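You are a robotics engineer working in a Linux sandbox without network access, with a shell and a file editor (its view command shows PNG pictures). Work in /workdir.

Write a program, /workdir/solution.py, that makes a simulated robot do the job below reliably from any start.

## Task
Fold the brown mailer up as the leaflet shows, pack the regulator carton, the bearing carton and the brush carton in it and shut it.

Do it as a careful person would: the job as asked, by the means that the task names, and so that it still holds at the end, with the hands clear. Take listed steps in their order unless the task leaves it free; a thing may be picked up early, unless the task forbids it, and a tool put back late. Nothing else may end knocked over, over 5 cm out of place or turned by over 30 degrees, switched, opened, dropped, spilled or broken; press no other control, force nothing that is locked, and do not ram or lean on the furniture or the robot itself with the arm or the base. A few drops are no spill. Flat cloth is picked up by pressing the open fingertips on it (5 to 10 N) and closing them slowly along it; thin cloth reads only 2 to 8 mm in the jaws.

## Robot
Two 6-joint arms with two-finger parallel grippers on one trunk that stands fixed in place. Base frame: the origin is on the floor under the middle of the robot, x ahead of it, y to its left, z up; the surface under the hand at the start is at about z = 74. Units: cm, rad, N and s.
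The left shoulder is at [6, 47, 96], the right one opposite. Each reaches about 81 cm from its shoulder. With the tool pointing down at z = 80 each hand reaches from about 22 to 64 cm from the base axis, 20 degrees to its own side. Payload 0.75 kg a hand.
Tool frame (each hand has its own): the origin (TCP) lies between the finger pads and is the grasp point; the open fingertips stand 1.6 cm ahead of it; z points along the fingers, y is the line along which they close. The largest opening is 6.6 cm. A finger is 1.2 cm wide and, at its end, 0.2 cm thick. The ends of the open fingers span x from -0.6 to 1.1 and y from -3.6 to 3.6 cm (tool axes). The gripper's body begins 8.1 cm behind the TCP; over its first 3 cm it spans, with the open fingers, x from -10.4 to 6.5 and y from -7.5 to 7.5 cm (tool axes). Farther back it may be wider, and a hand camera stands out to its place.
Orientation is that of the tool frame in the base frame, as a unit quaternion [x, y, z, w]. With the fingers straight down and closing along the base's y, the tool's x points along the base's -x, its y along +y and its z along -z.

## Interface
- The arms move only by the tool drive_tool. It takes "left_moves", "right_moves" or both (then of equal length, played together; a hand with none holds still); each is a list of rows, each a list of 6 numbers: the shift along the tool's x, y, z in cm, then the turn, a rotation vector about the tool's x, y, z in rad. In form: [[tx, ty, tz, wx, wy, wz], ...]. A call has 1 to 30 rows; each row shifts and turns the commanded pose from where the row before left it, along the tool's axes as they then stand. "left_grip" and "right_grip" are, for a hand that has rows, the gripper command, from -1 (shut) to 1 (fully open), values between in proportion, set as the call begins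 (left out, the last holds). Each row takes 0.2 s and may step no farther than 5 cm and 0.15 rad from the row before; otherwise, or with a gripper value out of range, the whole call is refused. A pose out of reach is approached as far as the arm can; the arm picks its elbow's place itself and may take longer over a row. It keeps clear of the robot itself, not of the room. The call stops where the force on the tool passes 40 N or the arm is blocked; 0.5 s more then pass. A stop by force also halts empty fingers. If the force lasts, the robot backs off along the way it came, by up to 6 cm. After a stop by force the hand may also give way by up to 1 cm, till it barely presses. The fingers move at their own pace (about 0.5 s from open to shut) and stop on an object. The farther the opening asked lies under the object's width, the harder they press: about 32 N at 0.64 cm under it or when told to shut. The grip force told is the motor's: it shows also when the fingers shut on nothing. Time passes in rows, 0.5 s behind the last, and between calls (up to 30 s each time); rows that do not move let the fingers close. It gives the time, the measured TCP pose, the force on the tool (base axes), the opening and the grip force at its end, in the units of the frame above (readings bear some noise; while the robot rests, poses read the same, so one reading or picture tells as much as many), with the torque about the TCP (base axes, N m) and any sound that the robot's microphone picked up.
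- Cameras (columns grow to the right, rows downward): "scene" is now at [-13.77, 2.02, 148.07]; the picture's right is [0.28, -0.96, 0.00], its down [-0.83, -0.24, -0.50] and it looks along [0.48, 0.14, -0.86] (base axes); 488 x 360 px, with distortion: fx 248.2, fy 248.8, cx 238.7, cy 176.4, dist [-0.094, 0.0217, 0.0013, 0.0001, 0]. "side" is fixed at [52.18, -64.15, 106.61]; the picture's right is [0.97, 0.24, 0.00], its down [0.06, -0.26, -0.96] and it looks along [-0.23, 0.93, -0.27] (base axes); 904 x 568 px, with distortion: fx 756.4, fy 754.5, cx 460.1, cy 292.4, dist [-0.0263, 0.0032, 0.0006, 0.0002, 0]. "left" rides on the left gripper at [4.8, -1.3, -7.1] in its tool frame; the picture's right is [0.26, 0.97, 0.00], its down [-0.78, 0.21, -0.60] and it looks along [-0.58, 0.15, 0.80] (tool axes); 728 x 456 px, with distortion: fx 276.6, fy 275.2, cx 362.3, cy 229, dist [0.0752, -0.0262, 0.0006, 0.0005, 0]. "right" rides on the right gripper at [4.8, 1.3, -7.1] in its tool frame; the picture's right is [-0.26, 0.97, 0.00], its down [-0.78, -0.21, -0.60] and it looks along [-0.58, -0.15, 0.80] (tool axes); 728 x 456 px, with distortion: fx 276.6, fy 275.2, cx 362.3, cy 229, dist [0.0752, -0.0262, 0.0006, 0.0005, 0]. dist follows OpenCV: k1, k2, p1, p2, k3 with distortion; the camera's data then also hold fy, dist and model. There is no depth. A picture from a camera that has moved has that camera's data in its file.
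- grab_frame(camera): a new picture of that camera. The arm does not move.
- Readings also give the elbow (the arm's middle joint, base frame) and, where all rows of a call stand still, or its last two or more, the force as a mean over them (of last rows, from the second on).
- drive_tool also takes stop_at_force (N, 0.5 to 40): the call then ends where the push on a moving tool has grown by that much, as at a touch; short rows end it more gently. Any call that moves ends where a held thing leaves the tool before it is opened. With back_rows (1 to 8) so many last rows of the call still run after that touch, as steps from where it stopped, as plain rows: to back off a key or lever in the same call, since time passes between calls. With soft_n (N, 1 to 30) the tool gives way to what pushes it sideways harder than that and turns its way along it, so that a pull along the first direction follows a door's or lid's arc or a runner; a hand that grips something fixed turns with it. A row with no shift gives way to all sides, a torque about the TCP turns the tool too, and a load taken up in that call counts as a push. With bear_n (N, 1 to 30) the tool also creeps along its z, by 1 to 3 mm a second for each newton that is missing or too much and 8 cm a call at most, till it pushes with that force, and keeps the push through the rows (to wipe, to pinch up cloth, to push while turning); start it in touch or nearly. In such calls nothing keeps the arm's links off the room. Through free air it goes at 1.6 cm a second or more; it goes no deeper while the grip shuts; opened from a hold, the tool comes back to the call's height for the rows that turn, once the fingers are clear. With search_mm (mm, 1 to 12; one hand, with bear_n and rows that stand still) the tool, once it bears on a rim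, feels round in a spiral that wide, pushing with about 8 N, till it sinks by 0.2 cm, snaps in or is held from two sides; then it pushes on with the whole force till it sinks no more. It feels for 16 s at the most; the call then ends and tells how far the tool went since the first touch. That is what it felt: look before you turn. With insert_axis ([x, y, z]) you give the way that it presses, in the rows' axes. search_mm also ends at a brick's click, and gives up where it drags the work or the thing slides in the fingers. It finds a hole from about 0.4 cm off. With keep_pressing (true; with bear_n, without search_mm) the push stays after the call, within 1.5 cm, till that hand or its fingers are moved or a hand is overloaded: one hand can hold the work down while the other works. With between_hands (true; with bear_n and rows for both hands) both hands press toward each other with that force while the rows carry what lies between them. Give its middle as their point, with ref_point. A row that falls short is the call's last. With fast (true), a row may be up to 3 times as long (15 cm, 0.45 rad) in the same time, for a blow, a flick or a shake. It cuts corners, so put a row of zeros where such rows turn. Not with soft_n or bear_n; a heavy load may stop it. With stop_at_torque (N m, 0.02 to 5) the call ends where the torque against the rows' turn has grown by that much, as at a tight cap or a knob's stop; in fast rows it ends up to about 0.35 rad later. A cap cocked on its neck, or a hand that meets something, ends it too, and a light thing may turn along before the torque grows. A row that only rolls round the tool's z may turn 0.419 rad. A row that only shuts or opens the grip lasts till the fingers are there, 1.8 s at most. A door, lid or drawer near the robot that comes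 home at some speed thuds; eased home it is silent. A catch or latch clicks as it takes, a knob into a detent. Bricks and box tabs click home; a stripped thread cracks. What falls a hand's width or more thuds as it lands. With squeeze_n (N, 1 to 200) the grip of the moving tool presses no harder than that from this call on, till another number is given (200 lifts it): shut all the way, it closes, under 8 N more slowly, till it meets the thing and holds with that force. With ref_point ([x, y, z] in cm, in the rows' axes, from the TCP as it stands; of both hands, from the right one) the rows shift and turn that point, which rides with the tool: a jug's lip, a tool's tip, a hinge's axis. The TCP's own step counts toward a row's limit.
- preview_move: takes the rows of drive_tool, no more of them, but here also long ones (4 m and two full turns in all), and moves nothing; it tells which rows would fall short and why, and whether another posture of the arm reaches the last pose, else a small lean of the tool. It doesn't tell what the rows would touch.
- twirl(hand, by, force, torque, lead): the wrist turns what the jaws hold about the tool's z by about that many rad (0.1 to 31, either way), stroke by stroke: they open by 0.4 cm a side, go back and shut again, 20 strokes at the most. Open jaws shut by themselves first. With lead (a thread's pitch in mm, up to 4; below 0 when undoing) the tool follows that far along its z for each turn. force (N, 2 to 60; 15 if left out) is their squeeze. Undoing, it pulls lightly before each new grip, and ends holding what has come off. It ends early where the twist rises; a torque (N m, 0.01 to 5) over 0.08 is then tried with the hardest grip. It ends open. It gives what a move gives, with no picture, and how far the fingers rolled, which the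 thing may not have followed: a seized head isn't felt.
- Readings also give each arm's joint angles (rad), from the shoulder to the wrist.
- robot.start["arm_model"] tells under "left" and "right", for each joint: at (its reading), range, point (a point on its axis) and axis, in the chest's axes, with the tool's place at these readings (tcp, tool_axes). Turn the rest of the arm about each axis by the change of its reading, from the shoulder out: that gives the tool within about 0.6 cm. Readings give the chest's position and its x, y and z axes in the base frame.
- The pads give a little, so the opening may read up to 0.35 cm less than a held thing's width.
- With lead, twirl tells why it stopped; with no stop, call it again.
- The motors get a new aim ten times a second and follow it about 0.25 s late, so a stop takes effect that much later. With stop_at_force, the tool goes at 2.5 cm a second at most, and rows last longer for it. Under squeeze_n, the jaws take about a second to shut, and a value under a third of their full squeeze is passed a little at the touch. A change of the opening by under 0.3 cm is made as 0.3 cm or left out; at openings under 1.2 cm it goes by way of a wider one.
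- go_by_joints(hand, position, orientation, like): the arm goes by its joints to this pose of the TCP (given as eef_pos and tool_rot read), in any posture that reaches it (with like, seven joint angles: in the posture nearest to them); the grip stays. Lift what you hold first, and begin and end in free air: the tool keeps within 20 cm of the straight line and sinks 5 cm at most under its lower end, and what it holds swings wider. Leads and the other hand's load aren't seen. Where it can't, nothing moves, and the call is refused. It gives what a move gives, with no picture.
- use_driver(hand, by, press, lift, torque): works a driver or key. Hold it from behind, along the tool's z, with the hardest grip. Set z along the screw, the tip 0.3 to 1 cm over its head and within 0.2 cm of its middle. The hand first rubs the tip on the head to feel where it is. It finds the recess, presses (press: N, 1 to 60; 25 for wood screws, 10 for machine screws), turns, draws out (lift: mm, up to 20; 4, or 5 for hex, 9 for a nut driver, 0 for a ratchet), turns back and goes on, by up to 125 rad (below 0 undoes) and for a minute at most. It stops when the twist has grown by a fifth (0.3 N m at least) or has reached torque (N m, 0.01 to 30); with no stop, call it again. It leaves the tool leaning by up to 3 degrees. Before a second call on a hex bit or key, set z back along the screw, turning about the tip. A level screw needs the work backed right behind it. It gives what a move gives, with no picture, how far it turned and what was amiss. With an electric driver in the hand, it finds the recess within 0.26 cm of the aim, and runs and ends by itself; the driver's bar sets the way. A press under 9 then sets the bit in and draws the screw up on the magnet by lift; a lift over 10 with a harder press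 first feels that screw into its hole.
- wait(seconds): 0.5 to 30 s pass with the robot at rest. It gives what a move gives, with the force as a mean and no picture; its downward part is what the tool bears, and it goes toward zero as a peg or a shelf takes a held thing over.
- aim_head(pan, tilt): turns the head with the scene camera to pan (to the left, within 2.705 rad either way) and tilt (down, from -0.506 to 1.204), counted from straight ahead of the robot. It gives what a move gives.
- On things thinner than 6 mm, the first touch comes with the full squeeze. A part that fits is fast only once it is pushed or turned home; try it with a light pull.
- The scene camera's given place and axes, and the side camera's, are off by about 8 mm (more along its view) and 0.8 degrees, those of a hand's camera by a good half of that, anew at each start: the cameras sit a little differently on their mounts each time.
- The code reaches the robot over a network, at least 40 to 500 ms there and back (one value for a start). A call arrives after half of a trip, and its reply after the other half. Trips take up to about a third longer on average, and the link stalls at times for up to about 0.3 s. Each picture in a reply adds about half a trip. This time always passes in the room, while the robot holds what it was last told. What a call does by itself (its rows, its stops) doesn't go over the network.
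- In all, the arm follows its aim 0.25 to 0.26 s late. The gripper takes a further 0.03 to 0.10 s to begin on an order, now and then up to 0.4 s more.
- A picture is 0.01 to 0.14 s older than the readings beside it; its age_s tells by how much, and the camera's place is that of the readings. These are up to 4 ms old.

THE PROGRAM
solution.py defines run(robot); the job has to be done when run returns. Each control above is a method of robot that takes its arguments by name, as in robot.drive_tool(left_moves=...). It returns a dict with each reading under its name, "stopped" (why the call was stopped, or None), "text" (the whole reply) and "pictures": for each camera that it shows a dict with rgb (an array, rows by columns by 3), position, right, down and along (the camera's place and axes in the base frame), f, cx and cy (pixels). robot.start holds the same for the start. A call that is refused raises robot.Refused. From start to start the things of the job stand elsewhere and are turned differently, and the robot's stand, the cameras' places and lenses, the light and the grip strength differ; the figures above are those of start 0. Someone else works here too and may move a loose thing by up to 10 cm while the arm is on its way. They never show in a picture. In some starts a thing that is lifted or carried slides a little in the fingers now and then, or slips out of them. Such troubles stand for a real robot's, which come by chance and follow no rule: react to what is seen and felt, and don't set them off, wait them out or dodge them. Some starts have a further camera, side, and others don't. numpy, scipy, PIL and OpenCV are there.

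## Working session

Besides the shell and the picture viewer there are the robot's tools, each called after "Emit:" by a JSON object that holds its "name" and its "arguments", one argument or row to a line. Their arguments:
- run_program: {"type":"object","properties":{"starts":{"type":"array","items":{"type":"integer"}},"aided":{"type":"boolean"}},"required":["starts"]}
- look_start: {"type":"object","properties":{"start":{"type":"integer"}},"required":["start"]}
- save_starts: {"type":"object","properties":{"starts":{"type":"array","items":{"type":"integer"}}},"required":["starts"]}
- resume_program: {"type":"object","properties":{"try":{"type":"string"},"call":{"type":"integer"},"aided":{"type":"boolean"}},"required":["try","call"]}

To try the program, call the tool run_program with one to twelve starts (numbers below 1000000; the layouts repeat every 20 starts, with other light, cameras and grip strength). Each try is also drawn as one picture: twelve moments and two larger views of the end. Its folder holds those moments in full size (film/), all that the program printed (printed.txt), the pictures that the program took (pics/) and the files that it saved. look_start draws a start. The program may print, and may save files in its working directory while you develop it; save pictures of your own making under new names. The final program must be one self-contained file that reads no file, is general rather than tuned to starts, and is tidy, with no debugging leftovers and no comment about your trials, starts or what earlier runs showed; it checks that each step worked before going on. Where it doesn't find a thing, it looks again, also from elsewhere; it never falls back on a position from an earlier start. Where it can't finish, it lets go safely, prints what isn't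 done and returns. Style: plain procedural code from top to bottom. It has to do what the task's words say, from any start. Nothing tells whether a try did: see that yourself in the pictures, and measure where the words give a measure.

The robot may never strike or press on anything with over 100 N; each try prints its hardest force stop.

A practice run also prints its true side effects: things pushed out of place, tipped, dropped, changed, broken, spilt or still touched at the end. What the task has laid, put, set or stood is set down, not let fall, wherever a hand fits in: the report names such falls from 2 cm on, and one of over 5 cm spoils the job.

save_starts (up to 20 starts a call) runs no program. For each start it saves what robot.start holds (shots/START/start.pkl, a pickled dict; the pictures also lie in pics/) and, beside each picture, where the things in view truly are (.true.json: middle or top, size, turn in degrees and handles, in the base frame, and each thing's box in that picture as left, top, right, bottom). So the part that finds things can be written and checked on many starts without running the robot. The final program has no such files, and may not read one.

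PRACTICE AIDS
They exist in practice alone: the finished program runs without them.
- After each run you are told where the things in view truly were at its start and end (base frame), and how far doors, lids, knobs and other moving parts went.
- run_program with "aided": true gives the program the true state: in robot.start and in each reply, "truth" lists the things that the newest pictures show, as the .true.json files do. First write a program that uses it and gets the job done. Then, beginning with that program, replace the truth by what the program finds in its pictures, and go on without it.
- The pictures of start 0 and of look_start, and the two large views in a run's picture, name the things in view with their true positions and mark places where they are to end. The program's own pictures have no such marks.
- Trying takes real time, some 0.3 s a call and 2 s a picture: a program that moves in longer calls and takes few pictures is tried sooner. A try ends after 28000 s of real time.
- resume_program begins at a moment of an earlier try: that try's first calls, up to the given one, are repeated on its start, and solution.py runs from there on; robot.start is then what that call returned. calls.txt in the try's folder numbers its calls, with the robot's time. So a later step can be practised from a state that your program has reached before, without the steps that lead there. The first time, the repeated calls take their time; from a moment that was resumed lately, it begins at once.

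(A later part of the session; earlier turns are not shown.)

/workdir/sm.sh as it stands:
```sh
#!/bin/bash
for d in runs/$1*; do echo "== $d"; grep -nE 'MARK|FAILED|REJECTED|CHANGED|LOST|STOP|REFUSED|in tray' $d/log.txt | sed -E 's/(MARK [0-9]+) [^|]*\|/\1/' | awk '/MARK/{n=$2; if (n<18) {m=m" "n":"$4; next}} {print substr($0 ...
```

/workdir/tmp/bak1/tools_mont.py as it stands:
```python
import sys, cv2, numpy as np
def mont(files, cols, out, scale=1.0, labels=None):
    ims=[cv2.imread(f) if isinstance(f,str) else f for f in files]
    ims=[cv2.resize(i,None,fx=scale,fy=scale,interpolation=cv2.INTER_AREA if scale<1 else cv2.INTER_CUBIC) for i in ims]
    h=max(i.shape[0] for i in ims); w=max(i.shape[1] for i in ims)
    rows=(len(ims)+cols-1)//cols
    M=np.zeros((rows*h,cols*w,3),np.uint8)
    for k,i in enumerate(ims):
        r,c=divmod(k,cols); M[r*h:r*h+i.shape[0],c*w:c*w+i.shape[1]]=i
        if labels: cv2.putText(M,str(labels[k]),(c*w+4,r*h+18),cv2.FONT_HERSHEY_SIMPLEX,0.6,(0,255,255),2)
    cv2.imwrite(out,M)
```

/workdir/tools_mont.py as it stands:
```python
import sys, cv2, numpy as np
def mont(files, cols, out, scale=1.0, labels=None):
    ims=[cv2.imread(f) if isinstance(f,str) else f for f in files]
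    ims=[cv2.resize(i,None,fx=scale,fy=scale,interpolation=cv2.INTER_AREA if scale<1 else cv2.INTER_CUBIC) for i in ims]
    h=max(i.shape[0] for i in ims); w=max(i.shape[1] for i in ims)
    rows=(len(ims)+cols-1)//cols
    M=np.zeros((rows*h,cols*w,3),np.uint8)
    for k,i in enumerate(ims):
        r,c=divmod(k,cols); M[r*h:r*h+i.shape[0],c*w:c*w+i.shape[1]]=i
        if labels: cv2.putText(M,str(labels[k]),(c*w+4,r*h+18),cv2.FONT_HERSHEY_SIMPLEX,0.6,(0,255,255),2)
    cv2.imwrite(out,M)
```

Emit:
{"name": "run_program", "arguments": {
  "starts": [31,32,35,36,39,20,22,25],
  "aided": true
}}

```text
start 31: the program ran to its end; ended at 1241 s after 497 calls; force stops 0; side effects: none; picture: runs/073_start31/film.png
truly, at the start (base frame, cm): brown mailer middle [30.3, 10.2, 74.1], turned -29.0 degrees; regulator carton middle [43.8, -11.4, 75.0], turned 117.0 degrees; brown mailer inside top [30.5, 10.6, 74.3], turned -29.0 degrees; bearing carton middle [57.2, -2.3, 74.8], turned 34.0 degrees; brush carton middle [55.5, 11.1, 74.8], turned -56.0 degrees; brown mailer right front ear middle [35.6, -2.9, 74.1], turned to -0.0 degrees (shut 90.0, open 0.0); mailer leaflet middle [62.3, 38.5, 87.3], turned -45.0 degrees; brown mailer tuck flap middle [43.2, 33.5, 74.1], turned to -0.0 degrees (shut 90.0, open 0.0); brown mailer lid middle [39.0, 26.0, 74.1], turned to -0.0 degrees (shut 90.0, open 0.0); brown mailer right lid wing middle [48.0, 21.1, 74.1], turned to 0.0 degrees (shut 90.0, open 0.0); brown mailer front wall middle [25.9, 2.3, 74.1], turned to 0.0 degrees (shut 90.0, open 0.0); brown mailer right outer wall middle [41.1, 4.3, 74.1], turned to -0.0 degrees (shut 90.0, open 0.0); brown mailer right wall top middle [44.4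, 2.5, 74.1], turned to 0.0 degrees (shut 90.0, open 0.0); brown mailer right inner wall middle [47.6, 0.7, 74.1], turned to 0.0 degrees (shut 90.0, open 0.0); brown mailer back wall middle [34.7, 18.2, 74.1], turned to -0.0 degrees (shut 90.0, open 0.0); brown mailer left lid wing middle [30.0, 31.0, 74.1], turned to 0.0 degrees (shut 90.0, open 0.0)
truly, at the end (base frame, cm): brown mailer middle [33.6, 2.3, 74.1], turned -89.0 degrees; regulator carton middle [33.8, 5.2, 75.3], turned 2.0 degrees; brown mailer inside top [34.0, 2.3, 74.3], turned -89.0 degrees; bearing carton middle [33.2, 6.3, 77.1], turned -180.0 degrees; brush carton middle [32.8, -0.9, 75.1], turned 1.0 degrees; brown mailer left wall top middle [33.4, 10.8, 81.1], turned to 80.4 degrees (shut 90.0, open 0.0); brown mailer right wall top middle [33.7, -6.2, 81.1], turned to 80.8 degrees (shut 90.0, open 0.0); brown mailer left outer wall middle [33.4, 11.1, 77.6], turned to 89.7 degrees (shut 90.0, open 0.0); brown mailer right outer wall middle [33.7, -6.6, 77.6], turned to 89.7 degrees (shut 90.0, open 0.0); brown mailer left front ear middle [30.2, 10.7, 77.5], turned to 89.5 degrees (shut 90.0, open 0.0); brown mailer right front ear middle [30.6, -6.3, 77.5], turned to 89.5 degrees (shut 90.0, open 0.0); brown mailer left inner wall middle [33.4, 10.4, 77.8], turned to 98.9 degrees (shut 90.0, open 0.0); brown mailer left lid wing middle [33.6, 10.0, 78.3], turned to 90.3 degrees (shut 90.0, open 0.0); brown mailer right inner wall middle [33.7, -5.9, 77.8], turned to 98.5 degrees (shut 90.0, open 0.0); brown mailer right lid wing middle [33.9, -5.3, 78.3], turned to 91.5 degrees (shut 90.0, open 0.0); brown mailer left back ear middle [36.4, 10.9, 77.4], turned to 89.5 degrees (shut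 90.0, open 0.0)
truly, parts that move: brown mailer right front ear turns from 90 (shut) to 0 (open) degrees: -0 at the start, -22.9 to 159.4 on the way, 89.5 at the end; brown mailer tuck flap turns from 90 (shut) to 0 (open) degrees: -0 at the start, -14.6 to 118 on the way, 88.1 at the end; brown mailer lid turns from 90 (shut) to 0 (open) degrees: -0 at the start, -0.8 to 91.5 on the way, 91.5 at the end; brown mailer right lid wing turns from 90 (shut) to 0 (open) degrees: 0 at the start, -0.6 to 172 on the way, 91.5 at the end; brown mailer front wall turns from 90 (shut) to 0 (open) degrees: 0 at the start, 0 to 147.8 on the way, 89.3 at the end; brown mailer right outer wall turns from 90 (shut) to 0 (open) degrees: -0 at the start, -1.3 to 90.3 on the way, 89.7 at the end; brown mailer right wall top turns from 90 (shut) to 0 (open) degrees: 0 at the start, -3.1 to 95.5 on the way, 80.8 at the end; brown mailer right inner wall turns from 90 (shut) to 0 (open) degrees: 0 at the start, 0 to 108.9 on the way, 98.5 at the end

start 32: the program ran to its end; ended at 1150 s after 489 calls; force stops 0; side effects: none; picture: runs/073_start32/film.png
truly, at the start (base frame, cm): brown mailer middle [30.2, 14.0, 74.1], turned -21.0 degrees; regulator carton middle [49.3, -6.3, 75.0], turned -71.0 degrees; brown mailer inside top [30.3, 14.3, 74.3], turned -21.0 degrees; bearing carton middle [35.0, -4.6, 74.8], turned 22.0 degrees; brush carton middle [64.0, 12.6, 74.8], turned 7.0 degrees; brown mailer right lid wing middle [46.3, 27.1, 74.1], turned to 0.0 degrees (shut 90.0, open 0.0); brown mailer right back ear middle [43.7, 18.3, 74.1], turned to 0.0 degrees (shut 90.0, open 0.0); brown mailer lid middle [36.7, 30.8, 74.1], turned to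 -0.0 degrees (shut 90.0, open 0.0); brown mailer back wall middle [33.5, 22.5, 74.1], turned to -0.0 degrees (shut 90.0, open 0.0); brown mailer tuck flap middle [39.8, 38.8, 74.1], turned to -0.0 degrees (shut 90.0, open 0.0); brown mailer right outer wall middle [41.7, 9.5, 74.1], turned to -0.0 degrees (shut 90.0, open 0.0); brown mailer right wall top middle [45.2, 8.1, 74.1], turned to 0.0 degrees (shut 90.0, open 0.0); brown mailer left lid wing middle [27.1, 34.5, 74.1], turned to 0.0 degrees (shut 90.0, open 0.0); brown mailer right inner wall middle [48.7, 6.8, 74.1], turned to 0.0 degrees (shut 90.0, open 0.0); brown mailer left back ear middle [23.2, 26.3, 74.1], turned to 0.0 degrees (shut 90.0, open 0.0); mailer leaflet middle [67.5, 43.1, 87.3], turned -44.0 degrees
truly, at the end (base frame, cm): brown mailer middle [37.4, 1.2, 74.1], turned -87.0 degrees; regulator carton middle [37.5, 4.5, 75.3], turned -177.0 degrees; brown mailer inside top [37.8, 1.2, 74.3], turned -87.0 degrees; bearing carton middle [36.0, 5.4, 77.1], turned 3.0 degrees; brush carton middle [37.8, -1.7, 75.1], turned -176.0 degrees; brown mailer left wall top middle [36.9, 9.7, 81.1], turned to 80.1 degrees (shut 90.0, open 0.0); brown mailer right wall top middle [37.8, -7.3, 81.1], turned to 80.1 degrees (shut 90.0, open 0.0); brown mailer left outer wall middle [36.9, 10.1, 77.6], turned to 89.7 degrees (shut 90.0, open 0.0); brown mailer right front ear middle [34.7, -7.5, 77.5], turned to 89.5 degrees (shut 90.0, open 0.0); brown mailer left front ear middle [33.8, 9.5, 77.5], turned to 89.5 degrees (shut 90.0, open 0.0); brown mailer right outer wall middle [37.9, -7.6, 77.6], turned to 89.7 degrees (shut 90.0, open 0.0); brown mailer left inner wall middle [36.9, 9.3, 77.8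], turned to 99.2 degrees (shut 90.0, open 0.0); brown mailer left lid wing middle [37.1, 8.8, 78.3], turned to 92.0 degrees (shut 90.0, open 0.0); brown mailer right inner wall middle [37.8, -6.9, 77.8], turned to 99.2 degrees (shut 90.0, open 0.0); brown mailer right lid wing middle [38.0, -6.4, 78.3], turned to 90.3 degrees (shut 90.0, open 0.0); brown mailer left back ear middle [40.0, 9.9, 77.4], turned to 89.5 degrees (shut 90.0, open 0.0)
truly, parts that move: brown mailer right lid wing turns from 90 (shut) to 0 (open) degrees: 0 at the start, -20.2 to 172 on the way, 90.3 at the end; brown mailer right back ear turns from 90 (shut) to 0 (open) degrees: 0 at the start, -70.9 to 159.1 on the way, 89.5 at the end; brown mailer lid turns from 90 (shut) to 0 (open) degrees: -0 at the start, -1.4 to 91.5 on the way, 91.5 at the end; brown mailer back wall turns from 90 (shut) to 0 (open) degrees: -0 at the start, -0.1 to 161.5 on the way, 90.5 at the end; brown mailer tuck flap turns from 90 (shut) to 0 (open) degrees: -0 at the start, -12.8 to 119.1 on the way, 88.1 at the end; brown mailer right outer wall turns from 90 (shut) to 0 (open) degrees: -0 at the start, -1.3 to 90.4 on the way, 89.7 at the end; brown mailer right wall top turns from 90 (shut) to 0 (open) degrees: 0 at the start, -3.1 to 93 on the way, 80.1 at the end; brown mailer left lid wing turns from 90 (shut) to 0 (open) degrees: 0 at the start, -17 to 170.4 on the way, 92 at the end

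start 35: the program ran to its end; ended at 980 s after 461 calls; force stops 0; side effects: none; picture: runs/073_start35/film.png
truly, at the start (base frame, cm): brown mailer middle [31.1, 2.8, 74.1], turned -92.0 degrees; regulator carton middle [24.9, -29.9, 75.0], turned 90.0 degrees; brown mailer inside top [31.5, 2.8, 74.3], turned -92.0 degrees; bearing carton middle [40.4, -29.4, 74.8], turned -38.0 degrees; brush carton middle [50.4, -17.2, 74.8], turned 179.0 degrees; lead frame middle [39.9, -44.6, 74.4], turned -98.0 degrees; small heat sink middle [48.6, -44.8, 74.7], turned -80.0 degrees; large heat sink middle [29.2, -43.3, 75.4], turned -84.0 degrees; brown mailer back wall middle [40.2, 2.4, 74.1], turned to -0.0 degrees (shut 90.0, open 0.0); brown mailer right back ear middle [39.6, -8.6, 74.1], turned to 0.0 degrees (shut 90.0, open 0.0); brown mailer right outer wall middle [30.6, -9.5, 74.1], turned to -0.0 degrees (shut 90.0, open 0.0); brown mailer left back ear middle [40.5, 13.4, 74.1], turned to 0.0 degrees (shut 90.0, open 0.0); brown mailer front wall middle [22.0, 3.2, 74.1], turned to 0.0 degrees (shut 90.0, open 0.0); brown mailer lid middle [49.1, 2.1, 74.1], turned to -0.0 degrees (shut 90.0, open 0.0); brown mailer left outer wall middle [31.6, 15.1, 74.1], turned to -0.0 degrees (shut 90.0, open 0.0); brown mailer right wall top middle [30.5, -13.3, 74.1], turned to 0.0 degrees (shut 90.0, open 0.0)
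truly, at the end (base frame, cm): brown mailer middle [34.0, 1.6, 74.1], turned -90.0 degrees; regulator carton middle [34.4, 4.3, 75.3], turned 180.0 degrees; brown mailer inside top [34.4, 1.6, 74.3], turned -90.0 degrees; bearing carton middle [32.9, 4.4, 77.1], turned 0.0 degrees; brush carton middle [32.8, -2.6, 75.1], turned 1.0 degrees; brown mailer left wall top middle [34.0, 10.1, 81.1], turned to 79.8 degrees (shut 90.0, open 0.0); brown mailer right wall top middle [33.9, -6.9, 81.1], turned to 79.7 degrees (shut 90.0, open 0.0); brown mailer left outer wall middle [34.0, 10.4, 77.6], turned to 89.7 degrees (shut 90.0, open 0.0); brown mailer left front ear middle [30.8, 10.1, 77.5], turned to 89.5 degrees (shut 90.0, open 0.0); brown mailer left lid wing middle [34.2, 9.3, 78.3], turned to 89.2 degrees (shut 90.0, open 0.0); brown mailer left inner wall middle [34.0, 9.7, 77.8], turned to 99.5 degrees (shut 90.0, open 0.0); brown mailer right outer wall middle [33.9, -7.3, 77.6], turned to 89.7 degrees (shut 90.0, open 0.0); brown mailer right front ear middle [30.8, -6.9, 77.5], turned to 89.5 degrees (shut 90.0, open 0.0); brown mailer right inner wall middle [34.0, -6.6, 77.8], turned to 99.6 degrees (shut 90.0, open 0.0); brown mailer right lid wing middle [34.1, -6.1, 78.3], turned to 89.5 degrees (shut 90.0, open 0.0); brown mailer left back ear middle [37.1, 10.1, 77.4], turned to 89.5 degrees (shut 90.0, open 0.0)
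truly, parts that move: brown mailer back wall turns from 90 (shut) to 0 (open) degrees: -0 at the start, -0.1 to 158.3 on the way, 89.6 at the end; brown mailer right back ear turns from 90 (shut) to 0 (open) degrees: 0 at the start, -59.6 to 156.9 on the way, 89.5 at the end; brown mailer right outer wall turns from 90 (shut) to 0 (open) degrees: -0 at the start, -2.3 to 90.4 on the way, 89.7 at the end; brown mailer left back ear turns from 90 (shut) to 0 (open) degrees: 0 at the start, -59.6 to 170.7 on the way, 89.5 at the end; brown mailer front wall turns from 90 (shut) to 0 (open) degrees: 0 at the start, 0 to 146.2 on the way, 89.3 at the end; brown mailer lid turns from 90 (shut) to 0 (open) degrees: -0 at the start, -1.5 to 91.5 on the way, 91.5 at the end; brown mailer left outer wall turns from 90 (shut) to 0 (open) degrees: -0 at the start, -0.7 to 90.4 on the way, 89.7 at the end; brown mailer right wall top turns from 90 (shut) to 0 (open) degrees: 0 at the start, -2.9 to 91.6 on the way, 79.7 at the end

start 36: the program ran to its end; ended at 1077 s after 534 calls; force stops 0; side effects: none; picture: runs/073_start36/film.png
truly, at the start (base frame, cm): brown mailer middle [28.6, 14.0, 74.1], turned -39.0 degrees; regulator carton middle [41.3, -14.3, 75.0], turned 127.0 degrees; brown mailer inside top [28.8, 14.3, 74.3], turned -39.0 degrees; bearing carton middle [55.4, 17.5, 74.8], turned 67.0 degrees; brush carton middle [59.9, -2.5, 74.8], turned 12.0 degrees; brown mailer tuck flap middle [45.2, 34.8, 74.1], turned to -0.0 degrees (shut 90.0, open 0.0); brown mailer lid middle [39.9, 28.1, 74.1], turned to -0.0 degrees (shut 90.0, open 0.0); brown mailer right lid wing middle [47.8, 21.6, 74.1], turned to 0.0 degrees (shut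 90.0, open 0.0); mailer leaflet middle [66.1, 32.8, 87.3], turned -46.0 degrees; brown mailer left lid wing middle [31.8, 34.5, 74.1], turned to 0.0 degrees (shut 90.0, open 0.0); brown mailer right front ear middle [31.5, 0.1, 74.1], turned to -0.0 degrees (shut 90.0, open 0.0); brown mailer back wall middle [34.3, 21.1, 74.1], turned to -0.0 degrees (shut 90.0, open 0.0); brown mailer right wall top middle [41.1, 3.9, 74.1], turned to 0.0 degrees (shut 90.0, open 0.0); brown mailer right inner wall middle [44.0, 1.6, 74.1], turned to 0.0 degrees (shut 90.0, open 0.0); brown mailer right outer wall middle [38.2, 6.3, 74.1], turned to -0.0 degrees (shut 90.0, open 0.0); brown mailer right back ear middle [42.8, 14.1, 74.1], turned to 0.0 degrees (shut 90.0, open 0.0)
truly, at the end (base frame, cm): brown mailer middle [33.6, 1.9, 74.1], turned -91.0 degrees; regulator carton middle [33.9, 4.4, 75.3], turned 0.0 degrees; brown mailer inside top [34.0, 1.9, 74.3], turned -91.0 degrees; bearing carton middle [32.8, 5.6, 77.1], turned -2.0 degrees; brush carton middle [33.5, -2.1, 75.1], turned -180.0 degrees; brown mailer left wall top middle [33.7, 10.4, 81.1], turned to 80.0 degrees (shut 90.0, open 0.0); brown mailer right wall top middle [33.5, -6.6, 81.1], turned to 80.1 degrees (shut 90.0, open 0.0); brown mailer left outer wall middle [33.7, 10.7, 77.6], turned to 89.7 degrees (shut 90.0, open 0.0); brown mailer right outer wall middle [33.5, -7.0, 77.6], turned to 89.7 degrees (shut 90.0, open 0.0); brown mailer left front ear middle [30.6, 10.4, 77.5], turned to 89.5 degrees (shut 90.0, open 0.0); brown mailer right front ear middle [30.4, -6.6, 77.5], turned to 89.5 degrees (shut 90.0, open 0.0); brown mailer left lid wing middle [33.9, 9.6, 78.3], turned to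 89.2 degrees (shut 90.0, open 0.0); brown mailer left inner wall middle [33.7, 10.0, 77.8], turned to 99.3 degrees (shut 90.0, open 0.0); brown mailer right inner wall middle [33.5, -6.3, 77.8], turned to 99.2 degrees (shut 90.0, open 0.0); brown mailer right lid wing middle [33.7, -5.9, 78.3], turned to 89.2 degrees (shut 90.0, open 0.0); brown mailer left back ear middle [36.8, 10.4, 77.4], turned to 89.5 degrees (shut 90.0, open 0.0)
truly, parts that move: brown mailer tuck flap turns from 90 (shut) to 0 (open) degrees: -0 at the start, -14.9 to 119.6 on the way, 88.1 at the end; brown mailer lid turns from 90 (shut) to 0 (open) degrees: -0 at the start, -1.4 to 91.5 on the way, 91.5 at the end; brown mailer right lid wing turns from 90 (shut) to 0 (open) degrees: 0 at the start, 0 to 171.8 on the way, 89.2 at the end; brown mailer left lid wing turns from 90 (shut) to 0 (open) degrees: 0 at the start, -17.7 to 171.8 on the way, 89.2 at the end; brown mailer right front ear turns from 90 (shut) to 0 (open) degrees: -0 at the start, -20.1 to 153 on the way, 89.5 at the end; brown mailer back wall turns from 90 (shut) to 0 (open) degrees: -0 at the start, -0.1 to 159.2 on the way, 90.3 at the end; brown mailer right wall top turns from 90 (shut) to 0 (open) degrees: 0 at the start, -3.1 to 91.4 on the way, 80.1 at the end; brown mailer right inner wall turns from 90 (shut) to 0 (open) degrees: 0 at the start, 0 to 110.8 on the way, 99.2 at the end

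start 39: the program ran to its end; ended at 1023 s after 484 calls; force stops 0; side effects: none; picture: runs/073_start39/film.png
truly, at the start (base frame, cm): brown mailer middle [33.3, 5.9, 74.1], turned -35.0 degrees; regulator carton middle [65.9, -15.4, 75.0], turned -49.0 degrees; brown mailer inside top [33.5, 6.2, 74.3], turned -35.0 degrees; bearing carton middle [50.4, -21.6, 74.8], turned 83.0 degrees; brush carton middle [57.6, -10.2, 74.8], turned -60.0 degrees; brown mailer back wall middle [38.5, 13.4, 74.1], turned to -0.0 degrees (shut 90.0, open 0.0); brown mailer left back ear middle [29.4, 19.6, 74.1], turned to 0.0 degrees (shut 90.0, open 0.0); brown mailer right front ear middle [37.1, -7.8, 74.1], turned to -0.0 degrees (shut 90.0, open 0.0); brown mailer left outer wall middle [23.2, 13.0, 74.1], turned to -0.0 degrees (shut 90.0, open 0.0); brown mailer left wall top middle [20.1, 15.2, 74.1], turned to 0.0 degrees (shut 90.0, open 0.0); brown mailer lid middle [43.7, 20.7, 74.1], turned to -0.0 degrees (shut 90.0, open 0.0); brown mailer left lid wing middle [35.3, 26.6, 74.1], turned to 0.0 degrees (shut 90.0, open 0.0); brown mailer front wall middle [28.0, -1.5, 74.1], turned to 0.0 degrees (shut 90.0, open 0.0); brown mailer right back ear middle [47.4, 6.9, 74.1], turned to 0.0 degrees (shut 90.0, open 0.0); brown mailer left inner wall middle [17.1, 17.3, 74.1], turned to 0.0 degrees (shut 90.0, open 0.0); brown mailer left front ear middle [19.1, 4.9, 74.1], turned to -0.0 degrees (shut 90.0, open 0.0)
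truly, at the end (base frame, cm): brown mailer middle [35.1, 1.2, 74.1], turned -88.0 degrees; regulator carton middle [35.4, 3.8, 75.3], turned 3.0 degrees; brown mailer inside top [35.5, 1.2, 74.3], turned -88.0 degrees; bearing carton middle [34.0, 4.2, 77.1], turned 3.0 degrees; brush carton middle [34.3, -3.0, 75.1], turned -176.0 degrees; brown mailer right wall top middle [35.4, -7.3, 81.1], turned to 80.0 degrees (shut 90.0, open 0.0); brown mailer left wall top middle [34.7, 9.7, 81.1], turned to 80.5 degrees (shut 90.0, open 0.0); brown mailer right front ear middle [32.3, -7.4, 77.5], turned to 89.5 degrees (shut 90.0, open 0.0); brown mailer right outer wall middle [35.4, -7.6, 77.6], turned to 89.7 degrees (shut 90.0, open 0.0); brown mailer left outer wall middle [34.7, 10.1, 77.6], turned to 89.7 degrees (shut 90.0, open 0.0); brown mailer right inner wall middle [35.4, -6.9, 77.8], turned to 99.4 degrees (shut 90.0, open 0.0); brown mailer left front ear middle [31.6, 9.6, 77.5], turned to 89.5 degrees (shut 90.0, open 0.0); brown mailer right lid wing middle [35.6, -6.4, 78.3], turned to 91.5 degrees (shut 90.0, open 0.0); brown mailer left inner wall middle [34.7, 9.4, 77.8], turned to 98.8 degrees (shut 90.0, open 0.0); brown mailer left lid wing middle [34.9, 8.9, 78.3], turned to 91.3 degrees (shut 90.0, open 0.0); brown mailer right back ear middle [38.5, -7.1, 77.4], turned to 89.5 degrees (shut 90.0, open 0.0)
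truly, parts that move: brown mailer back wall turns from 90 (shut) to 0 (open) degrees: -0 at the start, -0.1 to 157.9 on the way, 90.3 at the end; brown mailer left back ear turns from 90 (shut) to 0 (open) degrees: 0 at the start, -57.9 to 170.6 on the way, 89.5 at the end; brown mailer right front ear turns from 90 (shut) to 0 (open) degrees: -0 at the start, -21.9 to 153.1 on the way, 89.5 at the end; brown mailer left outer wall turns from 90 (shut) to 0 (open) degrees: -0 at the start, -0.8 to 90.4 on the way, 89.7 at the end; brown mailer left wall top turns from 90 (shut) to 0 (open) degrees: 0 at the start, -3.2 to 94.6 on the way, 80.5 at the end; brown mailer lid turns from 90 (shut) to 0 (open) degrees: -0 at the start, -0.5 to 91.5 on the way, 91.5 at the end; brown mailer left lid wing turns from 90 (shut) to 0 (open) degrees: 0 at the start, -17.6 to 170.8 on the way, 91.3 at the end; brown mailer front wall turns from 90 (shut) to 0 (open) degrees: 0 at the start, 0 to 147.4 on the way, 89.4 at the end

start 20: the program ran to its end; ended at 1240 s after 594 calls; force stops 0; side effects: none; picture: runs/073_start20/film.png
truly, at the start (base frame, cm): brown mailer middle [28.9, 13.6, 74.1], turned -48.0 degrees; regulator carton middle [49.3, -6.3, 75.0], turned 87.0 degrees; brown mailer inside top [29.2, 13.8, 74.3], turned -48.0 degrees; bearing carton middle [58.9, 16.7, 74.8], turned 136.0 degrees; brush carton middle [57.7, 5.0, 74.8], turned -144.0 degrees; mailer leaflet middle [61.8, 38.0, 87.3], turned -51.0 degrees; brown mailer tuck flap middle [48.7, 31.4, 74.1], turned to -0.0 degrees (shut 90.0, open 0.0); brown mailer right front ear middle [29.6, -0.6, 74.1], turned to -0.0 degrees (shut 90.0, open 0.0); brown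 mailer lid middle [42.4, 25.6, 74.1], turned to -0.0 degrees (shut 90.0, open 0.0); brown mailer right inner wall middle [42.2, -1.2, 74.1], turned to 0.0 degrees (shut 90.0, open 0.0); brown mailer right wall top middle [39.7, 1.6, 74.1], turned to 0.0 degrees (shut 90.0, open 0.0); brown mailer left lid wing middle [35.5, 33.3, 74.1], turned to 0.0 degrees (shut 90.0, open 0.0); brown mailer right outer wall middle [37.2, 4.4, 74.1], turned to -0.0 degrees (shut 90.0, open 0.0); brown mailer right lid wing middle [49.2, 18.0, 74.1], turned to 0.0 degrees (shut 90.0, open 0.0); brown mailer back wall middle [35.7, 19.7, 74.1], turned to -0.0 degrees (shut 90.0, open 0.0); brown mailer front wall middle [22.2, 7.5, 74.1], turned to 0.0 degrees (shut 90.0, open 0.0)
truly, at the end (base frame, cm): brown mailer middle [34.4, 1.0, 74.1], turned -88.0 degrees; regulator carton middle [34.2, 4.1, 75.3], turned 2.0 degrees; brown mailer inside top [34.8, 1.0, 74.3], turned -88.0 degrees; bearing carton middle [33.7, 5.6, 77.1], turned 0.0 degrees; brush carton middle [33.1, -1.9, 75.1], turned 1.0 degrees; brown mailer left wall top middle [34.1, 9.5, 81.1], turned to 80.0 degrees (shut 90.0, open 0.0); brown mailer right wall top middle [34.7, -7.5, 81.1], turned to 80.2 degrees (shut 90.0, open 0.0); brown mailer right front ear middle [31.6, -7.6, 77.5], turned to 89.5 degrees (shut 90.0, open 0.0); brown mailer left outer wall middle [34.1, 9.9, 77.6], turned to 89.7 degrees (shut 90.0, open 0.0); brown mailer right outer wall middle [34.8, -7.8, 77.6], turned to 89.7 degrees (shut 90.0, open 0.0); brown mailer left front ear middle [30.9, 9.4, 77.5], turned to 89.5 degrees (shut 90.0, open 0.0); brown mailer left inner wall middle [34.1, 9.1, 77.8], turned to 99.3 degrees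 (shut 90.0, open 0.0); brown mailer left lid wing middle [34.3, 8.8, 78.3], turned to 89.2 degrees (shut 90.0, open 0.0); brown mailer right inner wall middle [34.7, -7.1, 77.8], turned to 99.1 degrees (shut 90.0, open 0.0); brown mailer right lid wing middle [34.9, -6.7, 78.3], turned to 90.4 degrees (shut 90.0, open 0.0); brown mailer left back ear middle [37.2, 9.6, 77.4], turned to 89.5 degrees (shut 90.0, open 0.0)
truly, parts that move: brown mailer tuck flap turns from 90 (shut) to 0 (open) degrees: -0 at the start, -14.7 to 119.3 on the way, 88.1 at the end; brown mailer right front ear turns from 90 (shut) to 0 (open) degrees: -0 at the start, -18.3 to 153.2 on the way, 89.5 at the end; brown mailer lid turns from 90 (shut) to 0 (open) degrees: -0 at the start, -0.7 to 91.5 on the way, 91.5 at the end; brown mailer right inner wall turns from 90 (shut) to 0 (open) degrees: 0 at the start, 0 to 106.6 on the way, 99.1 at the end; brown mailer right wall top turns from 90 (shut) to 0 (open) degrees: 0 at the start, -3.1 to 92.6 on the way, 80.2 at the end; brown mailer left lid wing turns from 90 (shut) to 0 (open) degrees: 0 at the start, -15.7 to 170.8 on the way, 89.2 at the end; brown mailer right outer wall turns from 90 (shut) to 0 (open) degrees: -0 at the start, -2.1 to 90.3 on the way, 89.7 at the end; brown mailer right lid wing turns from 90 (shut) to 0 (open) degrees: 0 at the start, 0 to 172 on the way, 90.4 at the end

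start 22: the program ran to its end; ended at 1303 s after 509 calls; force stops 0; side effects: none; picture: runs/073_start22/film.png
truly, at the start (base frame, cm): brown mailer middle [38.8, 20.9, 74.1], turned -12.0 degrees; regulator carton middle [47.6, -6.7, 75.0], turned 156.0 degrees; brown mailer inside top [38.9, 21.3, 74.3], turned -12.0 degrees; bearing carton middle [64.0, 9.5, 74.8], turned 22.0 degrees; brush carton middle [56.7, 1.9, 74.8], turned -107.0 degrees; brown mailer back wall middle [40.6, 29.8, 74.1], turned to -0.0 degrees (shut 90.0, open 0.0); brown mailer left back ear middle [29.8, 31.9, 74.1], turned to 0.0 degrees (shut 90.0, open 0.0); brown mailer lid middle [42.4, 38.6, 74.1], turned to -0.0 degrees (shut 90.0, open 0.0); brown mailer right back ear middle [51.4, 27.5, 74.1], turned to 0.0 degrees (shut 90.0, open 0.0); brown mailer left lid wing middle [32.4, 40.6, 74.1], turned to 0.0 degrees (shut 90.0, open 0.0); brown mailer left outer wall middle [26.7, 23.4, 74.1], turned to -0.0 degrees (shut 90.0, open 0.0); brown mailer front wall middle [36.9, 12.0, 74.1], turned to 0.0 degrees (shut 90.0, open 0.0); brown mailer right lid wing middle [52.5, 36.5, 74.1], turned to 0.0 degrees (shut 90.0, open 0.0); brown mailer right outer wall middle [50.8, 18.4, 74.1], turned to -0.0 degrees (shut 90.0, open 0.0); brown mailer left wall top middle [23.0, 24.1, 74.1], turned to 0.0 degrees (shut 90.0, open 0.0); brown mailer right front ear middle [47.8, 9.9, 74.1], turned to -0.0 degrees (shut 90.0, open 0.0)
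truly, at the end (base frame, cm): brown mailer middle [37.0, 0.7, 74.1], turned -87.0 degrees; regulator carton middle [37.1, 3.3, 75.3], turned 7.0 degrees; brown mailer inside top [37.4, 0.7, 74.3], turned -87.0 degrees; bearing carton middle [37.0, 4.6, 77.1], turned -80.0 degrees; brush carton middle [36.0, -3.7, 75.1], turned -176.0 degrees; brown mailer left wall top middle [36.6, 9.2, 81.1], turned to 80.0 degrees (shut 90.0, open 0.0); brown mailer right wall top middle [37.5, -7.8, 81.1], turned to 80.6 degrees (shut 90.0, open 0.0); brown mailer left outer wall middle [36.6, 9.5, 77.6], turned to 89.7 degrees (shut 90.0, open 0.0); brown mailer right front ear middle [34.3, -8.0, 77.5], turned to 89.5 degrees (shut 90.0, open 0.0); brown mailer right outer wall middle [37.5, -8.2, 77.6], turned to 89.7 degrees (shut 90.0, open 0.0); brown mailer left front ear middle [33.5, 9.0, 77.5], turned to 89.5 degrees (shut 90.0, open 0.0); brown mailer left inner wall middle [36.6, 8.8, 77.8], turned to 99.3 degrees (shut 90.0, open 0.0); brown mailer left lid wing middle [36.8, 8.3, 78.3], turned to 92.4 degrees (shut 90.0, open 0.0); brown mailer right inner wall middle [37.4, -7.4, 77.8], turned to 98.7 degrees (shut 90.0, open 0.0); brown mailer right lid wing middle [37.6, -7.0, 78.3], turned to 90.7 degrees (shut 90.0, open 0.0); brown mailer left back ear middle [39.7, 9.3, 77.4], turned to 89.5 degrees (shut 90.0, open 0.0)
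truly, parts that move: brown mailer back wall turns from 90 (shut) to 0 (open) degrees: -0 at the start, -0 to 161 on the way, 90.1 at the end; brown mailer left back ear turns from 90 (shut) to 0 (open) degrees: 0 at the start, -68.9 to 171.4 on the way, 89.5 at the end; brown mailer lid turns from 90 (shut) to 0 (open) degrees: -0 at the start, -1.6 to 91.5 on the way, 91.5 at the end; brown mailer right back ear turns from 90 (shut) to 0 (open) degrees: 0 at the start, -68.9 to 158.2 on the way, 89.5 at the end; brown mailer left lid wing turns from 90 (shut) to 0 (open) degrees: 0 at the start, -17.1 to 170.6 on the way, 92.4 at the end; brown mailer left outer wall turns from 90 (shut) to 0 (open) degrees: -0 at the start, -0.8 to 90.4 on the way, 89.7 at the end; brown mailer front wall turns from 90 (shut) to 0 (open) degrees: 0 at the start, 0 to 149 on the way, 89.4 at the end; brown mailer right lid wing turns from 90 (shut) to 0 (open) degrees: 0 at the start, -1 to 172 on the way, 90.7 at the end

start 25: the program ran to its end; ended at 233 s after 88 calls; force stops 0; side effects: none; picture: runs/073_start25/film.png
truly, at the start (base frame, cm): brown mailer middle [26.2, 22.2, 74.1], turned -41.0 degrees; regulator carton middle [42.6, -5.6, 75.0], turned 65.0 degrees; brown mailer inside top [26.4, 22.5, 74.3], turned -41.0 degrees; bearing carton middle [51.6, 10.5, 74.8], turned 58.0 degrees; brush carton middle [59.7, 5.3, 74.8], turned 2.0 degrees; brown mailer right front ear middle [28.7, 8.3, 74.1], turned to -0.0 degrees (shut 90.0, open 0.0); brown mailer right inner wall middle [41.2, 9.3, 74.1], turned to 0.0 degrees (shut 90.0, open 0.0); brown mailer back wall middle [32.1, 29.2, 74.1], turned to -0.0 degrees (shut 90.0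, open 0.0); brown mailer right wall top middle [38.4, 11.8, 74.1], turned to 0.0 degrees (shut 90.0, open 0.0); brown mailer lid middle [37.9, 35.9, 74.1], turned to -0.0 degrees (shut 90.0, open 0.0); brown mailer right back ear middle [40.4, 21.9, 74.1], turned to 0.0 degrees (shut 90.0, open 0.0); brown mailer right lid wing middle [45.7, 29.2, 74.1], turned to 0.0 degrees (shut 90.0, open 0.0); brown mailer right outer wall middle [35.5, 14.2, 74.1], turned to -0.0 degrees (shut 90.0, open 0.0); large heat sink middle [54.8, -13.5, 75.4], turned -39.0 degrees; brown mailer left lid wing middle [30.1, 42.6, 74.1], turned to 0.0 degrees (shut 90.0, open 0.0); brown mailer left back ear middle [23.6, 36.2, 74.1], turned to 0.0 degrees (shut 90.0, open 0.0)
truly, at the end (base frame, cm): brown mailer middle [26.2, 22.2, 74.1], turned -41.0 degrees; regulator carton middle [42.6, -5.6, 75.0], turned 65.0 degrees; brown mailer inside top [26.4, 22.5, 74.3], turned -41.0 degrees; bearing carton middle [51.6, 10.5, 74.8], turned 58.0 degrees; brush carton middle [59.7, 5.3, 74.8], turned 2.0 degrees; brown mailer back wall middle [32.1, 29.2, 74.1], turned to -0.0 degrees (shut 90.0, open 0.0); brown mailer left back ear middle [23.6, 36.2, 74.1], turned to 0.0 degrees (shut 90.0, open 0.0); brown mailer lid middle [37.9, 35.9, 74.1], turned to -0.0 degrees (shut 90.0, open 0.0); brown mailer left lid wing middle [30.1, 42.6, 74.1], turned to 0.0 degrees (shut 90.0, open 0.0); brown mailer left outer wall middle [16.8, 30.2, 74.1], turned to -0.0 degrees (shut 90.0, open 0.0); brown mailer right back ear middle [40.4, 21.9, 74.1], turned to 0.0 degrees (shut 90.0, open 0.0); brown mailer left wall top middle [14.0, 32.7, 74.1], turned to 0.0 degrees (shut 90.0, open 0.0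); brown mailer right lid wing middle [45.7, 29.2, 74.1], turned to 0.0 degrees (shut 90.0, open 0.0); brown mailer tuck flap middle [43.5, 42.4, 74.1], turned to -0.0 degrees (shut 90.0, open 0.0); brown mailer left inner wall middle [11.1, 35.1, 74.1], turned to 0.0 degrees (shut 90.0, open 0.0); brown mailer right outer wall middle [35.5, 14.2, 74.1], turned to -0.0 degrees (shut 90.0, open 0.0)
truly, parts that move: brown mailer right front ear turns from 90 (shut) to 0 (open) degrees: -0 at the start, -0 to -0 on the way, -0 at the end; brown mailer right inner wall turns from 90 (shut) to 0 (open) degrees: 0 at the start, 0 to 0 on the way, 0 at the end; brown mailer back wall turns from 90 (shut) to 0 (open) degrees: -0 at the start, -0 to -0 on the way, -0 at the end; brown mailer right wall top turns from 90 (shut) to 0 (open) degrees: 0 at the start, 0 to 0 on the way, 0 at the end; brown mailer lid turns from 90 (shut) to 0 (open) degrees: -0 at the start, -0 to -0 on the way, -0 at the end; brown mailer right back ear turns from 90 (shut) to 0 (open) degrees: 0 at the start, 0 to 0 on the way, 0 at the end; brown mailer right lid wing turns from 90 (shut) to 0 (open) degrees: 0 at the start, 0 to 0 on the way, 0 at the end; brown mailer right outer wall turns from 90 (shut) to 0 (open) degrees: -0 at the start, -0 to -0 on the way, -0 at the end
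```

```bash
cd /workdir && ./sm.sh 073 | cut -c1-200; cut -c1-190 runs/073_start25/log.txt | sed -n '1,110p'
```

```text
== runs/073_start20
438: view 50 in tray regulator 18.13 
464: view 54 in tray bearing 9.15 
496:CARTON LOST
497: view 61 in tray brush 0.0 
528: view 68 in tray brush 4.55 
612:MARK 18 call 594 t 1239.5 @34.4,1.0,74.1 -88/0 tf=88 rfe=90 l=92 riw=99 rwt=80 llw=89 row=90 rlw=90 bw=90 fw=89 lbe=90 low=90 lwt=80 liw=99 lfe=90 rbe=90 
marks 1:26 2:68 3:149 4:175 5:239 6:255 7:274 8:286 9:306 10:347 11:391 12:402 13:430 14:455 15:517 16:529 17:557
== runs/073_start22
379: view 49 in tray regulator 13.57 
407: view 54 in tray bearing 10.28 
436: view 59 in tray brush 6.21 
520:MARK 18 call 509 t 1301.8 @37.0,0.7,74.1 -87/0 bw=90 lbe=90 l=92 rbe=90 llw=92 low=90 fw=89 rlw=91 row=90 lwt=80 rfe=90 liw=99 lfe=90 tf=88 rwt=81 riw=99 
marks 1:26 2:72 3:102 4:128 5:186 6:201 7:221 8:233 9:253 10:294 11:337 12:348 13:372 14:400 15:432 16:444 17:472
== runs/073_start25
75:FAILED [('clear_bench', 1200), ('<genexpr>', 1200), ('shift_carton', 1151), ('approach', 1073)] Stuck('there is no steady view of the regulator carton')
marks 1:26
== runs/073_start31
379: view 48 in tray regulator 17.12 
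404: view 52 in tray bearing 9.84 
431: view 56 in tray brush 4.24 
514:MARK 18 call 497 t 1240.1 @33.6,2.3,74.1 -89/0 rfe=90 tf=88 l=92 rlw=92 fw=89 row=90 rwt=81 riw=98 bw=90 llw=90 lbe=90 low=90 lwt=80 liw=99 rbe=90 lfe=90 
marks 1:26 2:69 3:99 4:125 5:186 6:201 7:220 8:232 9:252 10:292 11:336 12:347 13:371 14:395 15:421 16:433 17:461
== runs/073_start32
376: view 48 in tray regulator 18.94 
399: view 52 in tray bearing 10.38 
426: view 56 in tray brush 7.89 
509:MARK 18 call 489 t 1148.9 @37.4,1.2,74.1 -87/0 rlw=90 rbe=90 l=92 bw=90 tf=88 row=90 rwt=80 llw=92 riw=99 lbe=90 low=90 lwt=80 liw=99 fw=89 lfe=90 rfe=90 
marks 1:25 2:65 3:95 4:121 5:181 6:196 7:215 8:227 9:247 10:287 11:330 12:341 13:365 14:386 15:413 16:425 17:453
== runs/073_start35
354: view 46 in tray regulator 15.56 
377: view 50 in tray bearing 10.37 
401: view 54 in tray brush 5.23 
484:MARK 18 call 461 t 979.5 @34.0,1.6,74.1 -90/0 bw=90 rbe=90 row=90 lbe=90 fw=89 l=92 low=90 rwt=80 riw=100 liw=100 lwt=80 lfe=90 llw=89 tf=88 rlw=90 rfe=90 
marks 1:25 2:29 3:82 4:108 5:155 6:171 7:190 8:202 9:222 10:263 11:307 12:318 13:341 14:362 15:385 16:397 17:425
== runs/073_start36
417: view 49 in tray regulator 15.37 
443: view 53 in tray bearing 10.05 
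470: view 57 in tray brush 9.24 
554:MARK 18 call 534 t 1077.1 @33.6,1.9,74.1 -91/0 tf=88 l=92 rlw=89 llw=89 rfe=90 bw=90 rwt=80 riw=99 row=90 rbe=90 lbe=90 low=90 lwt=80 liw=99 lfe=90 fw=89 
marks 1:26 2:67 3:130 4:156 5:218 6:234 7:253 8:265 9:285 10:327 11:371 12:382 13:406 14:431 15:457 16:469 17:497
== runs/073_start39
369: view 50 in tray regulator 16.81 
392: view 54 in tray bearing 9.65 
418: view 58 in tray brush 7.73 
502:MARK 18 call 484 t 1022.3 @35.1,1.2,74.1 -88/0 bw=90 lbe=90 rfe=90 low=90 lwt=80 l=92 llw=91 fw=89 rbe=90 liw=99 lfe=90 row=90 tf=88 rlw=92 rwt=80 riw=99 
marks 1:25 2:29 3:60 4:86 5:146 6:162 7:181 8:193 9:213 10:255 11:298 12:309 13:358 14:381 15:407 16:419 17:447
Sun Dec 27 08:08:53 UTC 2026
1 survey:889 l [-33.1 30. 22.] e [-0.1 -0. 0.] F [0 4 0] w 6.59 @26.2,22.2,74.1 -41/0 
2 survey:889 r [33. 29.9 21.9] e [-0. -0.1 -0.1] F [-1 3 0] w 6.59 
 find_mailer search:846 0.88 [25. 23. -42.]
 view 1 search:851 scene wrong=3.7 [25.14 22.81 -40.73] err [-1.06 0.61 0.27] 
5 survey:899 l [0.3 11.9 21.] e [0.2 -0.1 0.] F [-2 -1 0] w 6.59 
 view 2 survey:900 left wrong=0.0 [26.21 22.54 -40.95] err [0.01 0.34 0.05] 
7 survey:899 l [2.3 22.7 16.4] e [0. -0. 0.] F [-3 -3 1] w 6.59 
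 view 3 survey:900 left wrong=0.0 [26.63 22.6 -40.87] err [0.43 0.4 0.13] 
9 survey:899 l [-12.5 17. 13.1] e [0.3 -0.3 0.] F [1 3 -2] w 6.59 
 view 4 survey:900 left wrong=0.0 [26.7 22.49 -40.8] err [0.5 0.29 0.2] 
11 survey:899 l [-6.1 16.6 17.6] e [-0.3 0.2 0.] F [1 0 -1] w 6.59 
 view 5 survey:900 left wrong=0.0 [26.69 22.46 -40.74] err [0.49 0.26 0.26] 
13 survey:899 l [-4.1 10.6 14.6] e [-0.2 0. -0.3] F [2 0 2] w 6.59 
 view 6 survey:900 left wrong=0.0 [26.68 22.52 -40.79] err [0.48 0.32 0.21] 
15 survey:903 l [-4.4 10.2 22.1] e [-0.1 0.1 0.1] F [1 0 -2] w 6.59 
16 survey:899 r [20.9 -14.2 20.9] e [0.2 0.1 0.] F [1 -5 -2] w 6.59 
 view 7 survey:900 right wrong=0.4 [26.59 22.49 -40.98] err [0.39 0.29 0.02] 
18 survey:899 r [32.4 -12.8 15.6] e [0. -0.2 -0.7] F [2 6 -1] w 6.59 
 view 8 survey:900 right wrong=0.1 [26.52 22.46 -41.11] err [0.32 0.26 -0.11] 
20 survey:899 r [25.3 -26.3 13.2] e [-0. 0. 0.1] F [1 3 -3] w 6.59 
 view 9 survey:900 right wrong=5.2 [26.45 22.4 -41.28] err [0.25 0.2 -0.28] 
22 survey:899 r [25.6 -19. 17.7] e [0.1 0.1 0.1] F [1 -5 0] w 6.59 
 view 10 survey:900 right wrong=2.8 [26.4 22.39 -41.38] err [0.2 0.19 -0.38] 
24 survey:899 r [20.1 -16.3 15.] e [0.1 -0. 0.1] F [2 -4 1] w 6.59 
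 view 11 survey:900 right wrong=2.9 [26.36 22.41 -41.47] err [0.16 0.21 -0.47] 
26 survey:903 r [39.1 -39.3 21.7] e [-0.3 -0.2 -0.3] F [2 4 0] w 6.59 
MARK 1 find the mailer | call 26 t 66.4 @26.2,22.2,74.1 -41/0 
 view 12 seek:925 scene regulator 0.76 [42.45 -5.55 63.83] true ([42.6, -5.6, 75.0], 65.0)
 view 13 seek:925 scene bearing 0.13 [51.59 10.54 56.67] true ([51.6, 10.5, 74.8], 58.0)
 view 14 seek:925 scene brush 0.05 [59.38 5.29 3.58] true ([59.7, 5.3, 74.8], 2.0)
 find_mailer search:846 0.89 [26.5 22.5 -41.47]
 view 15 search:851 scene wrong=3.5 [26.36 22.38 -41.39] err [0.16 0.18 -0.39] 
32 travel:816 r [31.5 -11.9 8.6] e [0.4 0.3 -0.] F [1 -3 0] w 6.59 
 view 16 approach:1060 right regulator -1.0 False true ([42.6, -5.6, 75.0], 65.0)
34 approach:1062 r [31.2 -12.3 14.1] e [0.1 -0. -0.5] F [0 2 -2] w 6.59 
 view 17 approach:1063 right regulator -1.0 False true ([42.6, -5.6, 75.0], 65.0)
36 approach:1064 r [31.2 -12.2 9.1] e [0.2 0. 0.4] F [0 0 1] w 6.59 
38 travel:816 r [39.1 -39.2 21.8] e [-0.2 -0. -0.2] F [1 4 1] w 6.59 
 view 18 seek:925 scene regulator 0.75 [42.46 -5.54 63.71] true ([42.6, -5.6, 75.0], 65.0)
41 travel:816 r [31.4 -12.2 8.5] e [0.3 0. -0.2] F [0 -6 0] w 6.59 
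 view 19 approach:1060 right regulator -1.0 False true ([42.6, -5.6, 75.0], 65.0)
43 approach:1062 r [31.1 -12.2 13.8] e [0.1 0. -0.8] F [0 1 -2] w 6.59 
 view 20 approach:1063 right regulator -1.0 False true ([42.6, -5.6, 75.0], 65.0)
45 approach:1064 r [31.1 -12.1 9.1] e [0.1 0.1 0.4] F [0 1 1] w 6.59 
47 travel:816 r [39.1 -39.2 22.] e [-0.2 -0.1 0.] F [1 3 1] w 6.59 
 view 21 seek:925 scene regulator 0.76 [42.46 -5.54 63.84] true ([42.6, -5.6, 75.0], 65.0)
50 travel:816 r [31.5 -12.2 8.5] e [0.5 0. -0.1] F [1 -4 0] w 6.59 
 view 22 approach:1060 right regulator -1.0 False true ([42.6, -5.6, 75.0], 65.0)
52 approach:1062 r [31.1 -12.5 13.9] e [0.1 -0.3 -0.7] F [0 1 -2] w 6.59 
 view 23 approach:1063 right regulator -1.0 False true ([42.6, -5.6, 75.0], 65.0)
54 approach:1064 r [31.1 -12.2 8.9] e [0. 0. 0.2] F [0 0 2] w 6.59 
56 travel:816 r [39.3 -38.9 22.1] e [-0. 0.2 0.1] F [1 3 0] w 6.59 
 view 24 seek:925 scene regulator 0.77 [42.46 -5.55 63.61] true ([42.6, -5.6, 75.0], 65.0)
59 travel:816 r [31.3 -12.5 8.5] e [0.3 -0.2 -0.1] F [1 -4 1] w 6.59 
 view 25 approach:1060 right regulator -1.0 False true ([42.6, -5.6, 75.0], 65.0)
61 approach:1062 r [31.1 -12.2 14.3] e [0.1 0.1 -0.4] F [0 1 -2] w 6.59 
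 view 26 approach:1063 right regulator -1.0 False true ([42.6, -5.6, 75.0], 65.0)
63 approach:1064 r [31. -12. 9.] e [-0.1 0.3 0.3] F [0 0 1] w 6.59 
65 travel:816 r [39.2 -39.4 21.6] e [-0.2 -0.2 -0.4] F [1 3 1] w 6.59 
 view 27 seek:925 scene regulator 0.76 [42.46 -5.53 63.68] true ([42.6, -5.6, 75.0], 65.0)
68 travel:816 r [31.4 -12.3 8.5] e [0.3 -0.1 -0.2] F [1 -5 0] w 6.59 
 view 28 approach:1060 right regulator -1.0 False true ([42.6, -5.6, 75.0], 65.0)
70 approach:1062 r [31.2 -12.3 13.8] e [0.1 -0. -0.8] F [0 1 -2] w 6.59 
 view 29 approach:1063 right regulator -1.0 False true ([42.6, -5.6, 75.0], 65.0)
72 approach:1064 r [31. -12.3 9.2] e [-0. -0. 0.5] F [0 0 2] w 6.59 
74 travel:816 r [39.1 -39.2 22.] e [-0.3 -0.1 -0.] F [1 4 1] w 6.59 
 view 30 seek:925 scene regulator 0.76 [42.45 -5.54 63.78] true ([42.6, -5.6, 75.0], 65.0)
77 travel:816 r [31.4 -12.1 8.7] e [0.3 0.1 0.] F [0 -7 0] w 6.59 
 view 31 approach:1060 right regulator -1.0 False true ([42.6, -5.6, 75.0], 65.0)
79 approach:1062 r [31.2 -12.3 13.9] e [0.1 -0. -0.7] F [0 1 -3] w 6.59 
 view 32 approach:1063 right regulator -1.0 False true ([42.6, -5.6, 75.0], 65.0)
81 approach:1064 r [31. -12.1 9.1] e [-0. 0.1 0.5] F [0 1 1] w 6.59 
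83 travel:816 r [39.1 -39.2 21.9] e [-0.2 -0. -0.1] F [2 3 1] w 6.59 
 view 33 seek:925 scene regulator 0.76 [42.46 -5.55 63.78] true ([42.6, -5.6, 75.0], 65.0)
FAILED [('clear_bench', 1200), ('<genexpr>', 1200), ('shift_carton', 1151), ('approach', 1073)] Stuck('there is no steady view of the regulator carton')
85 let_go:2050 l [-4.3 10.4 22.7] e [-0. 0.1 0.1] F [1 0 -1] w 6.59 
86 let_go:2051 l [-4.2 10.4 25.7] e [0.1 0. -0.1] F [1 0 -2] w 6.59 
87 let_go:2050 r [39.1 -39.2 21.9] e [-0. 0. 0.] F [2 3 1] w 6.59 
88 let_go:2051 r [39.2 -39.3 24.9] e [0.2 -0.1 0.] F [1 1 -2] w 6.59 
```

```bash
cd /workdir && cat views.py | head -20; python views.py 073_start25 "16,17,12,9" 2 600
```

```text
import sys,glob,cv2,numpy as np
from tools_mont import mont
d=sorted(glob.glob('runs/'+sys.argv[1]+'*'))[-1]; fs=sorted(glob.glob(d+'/view_*.jpg')); fs=eval('fs['+sys.argv[2]+']') if ':' in sys.argv[2] else [f for f in fs if int(f[-7:-4]) in eval('['+sys.argv[2]+']')]
w=int(sys.argv[4]) if len(sys.argv)>4 else 440; n=int(sys.argv[3]); ims=[cv2.resize(cv2.imread(f),(w,w*456//728),interpolation=cv2.INTER_AREA) for f in fs]
ims+=[ims[0]*0]*(-len(ims)%n); cv2.imwrite('tmp/a.png',np.vstack([np.hstack(ims[i:i+n]) for i in range(0,len(ims),n)]))
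```

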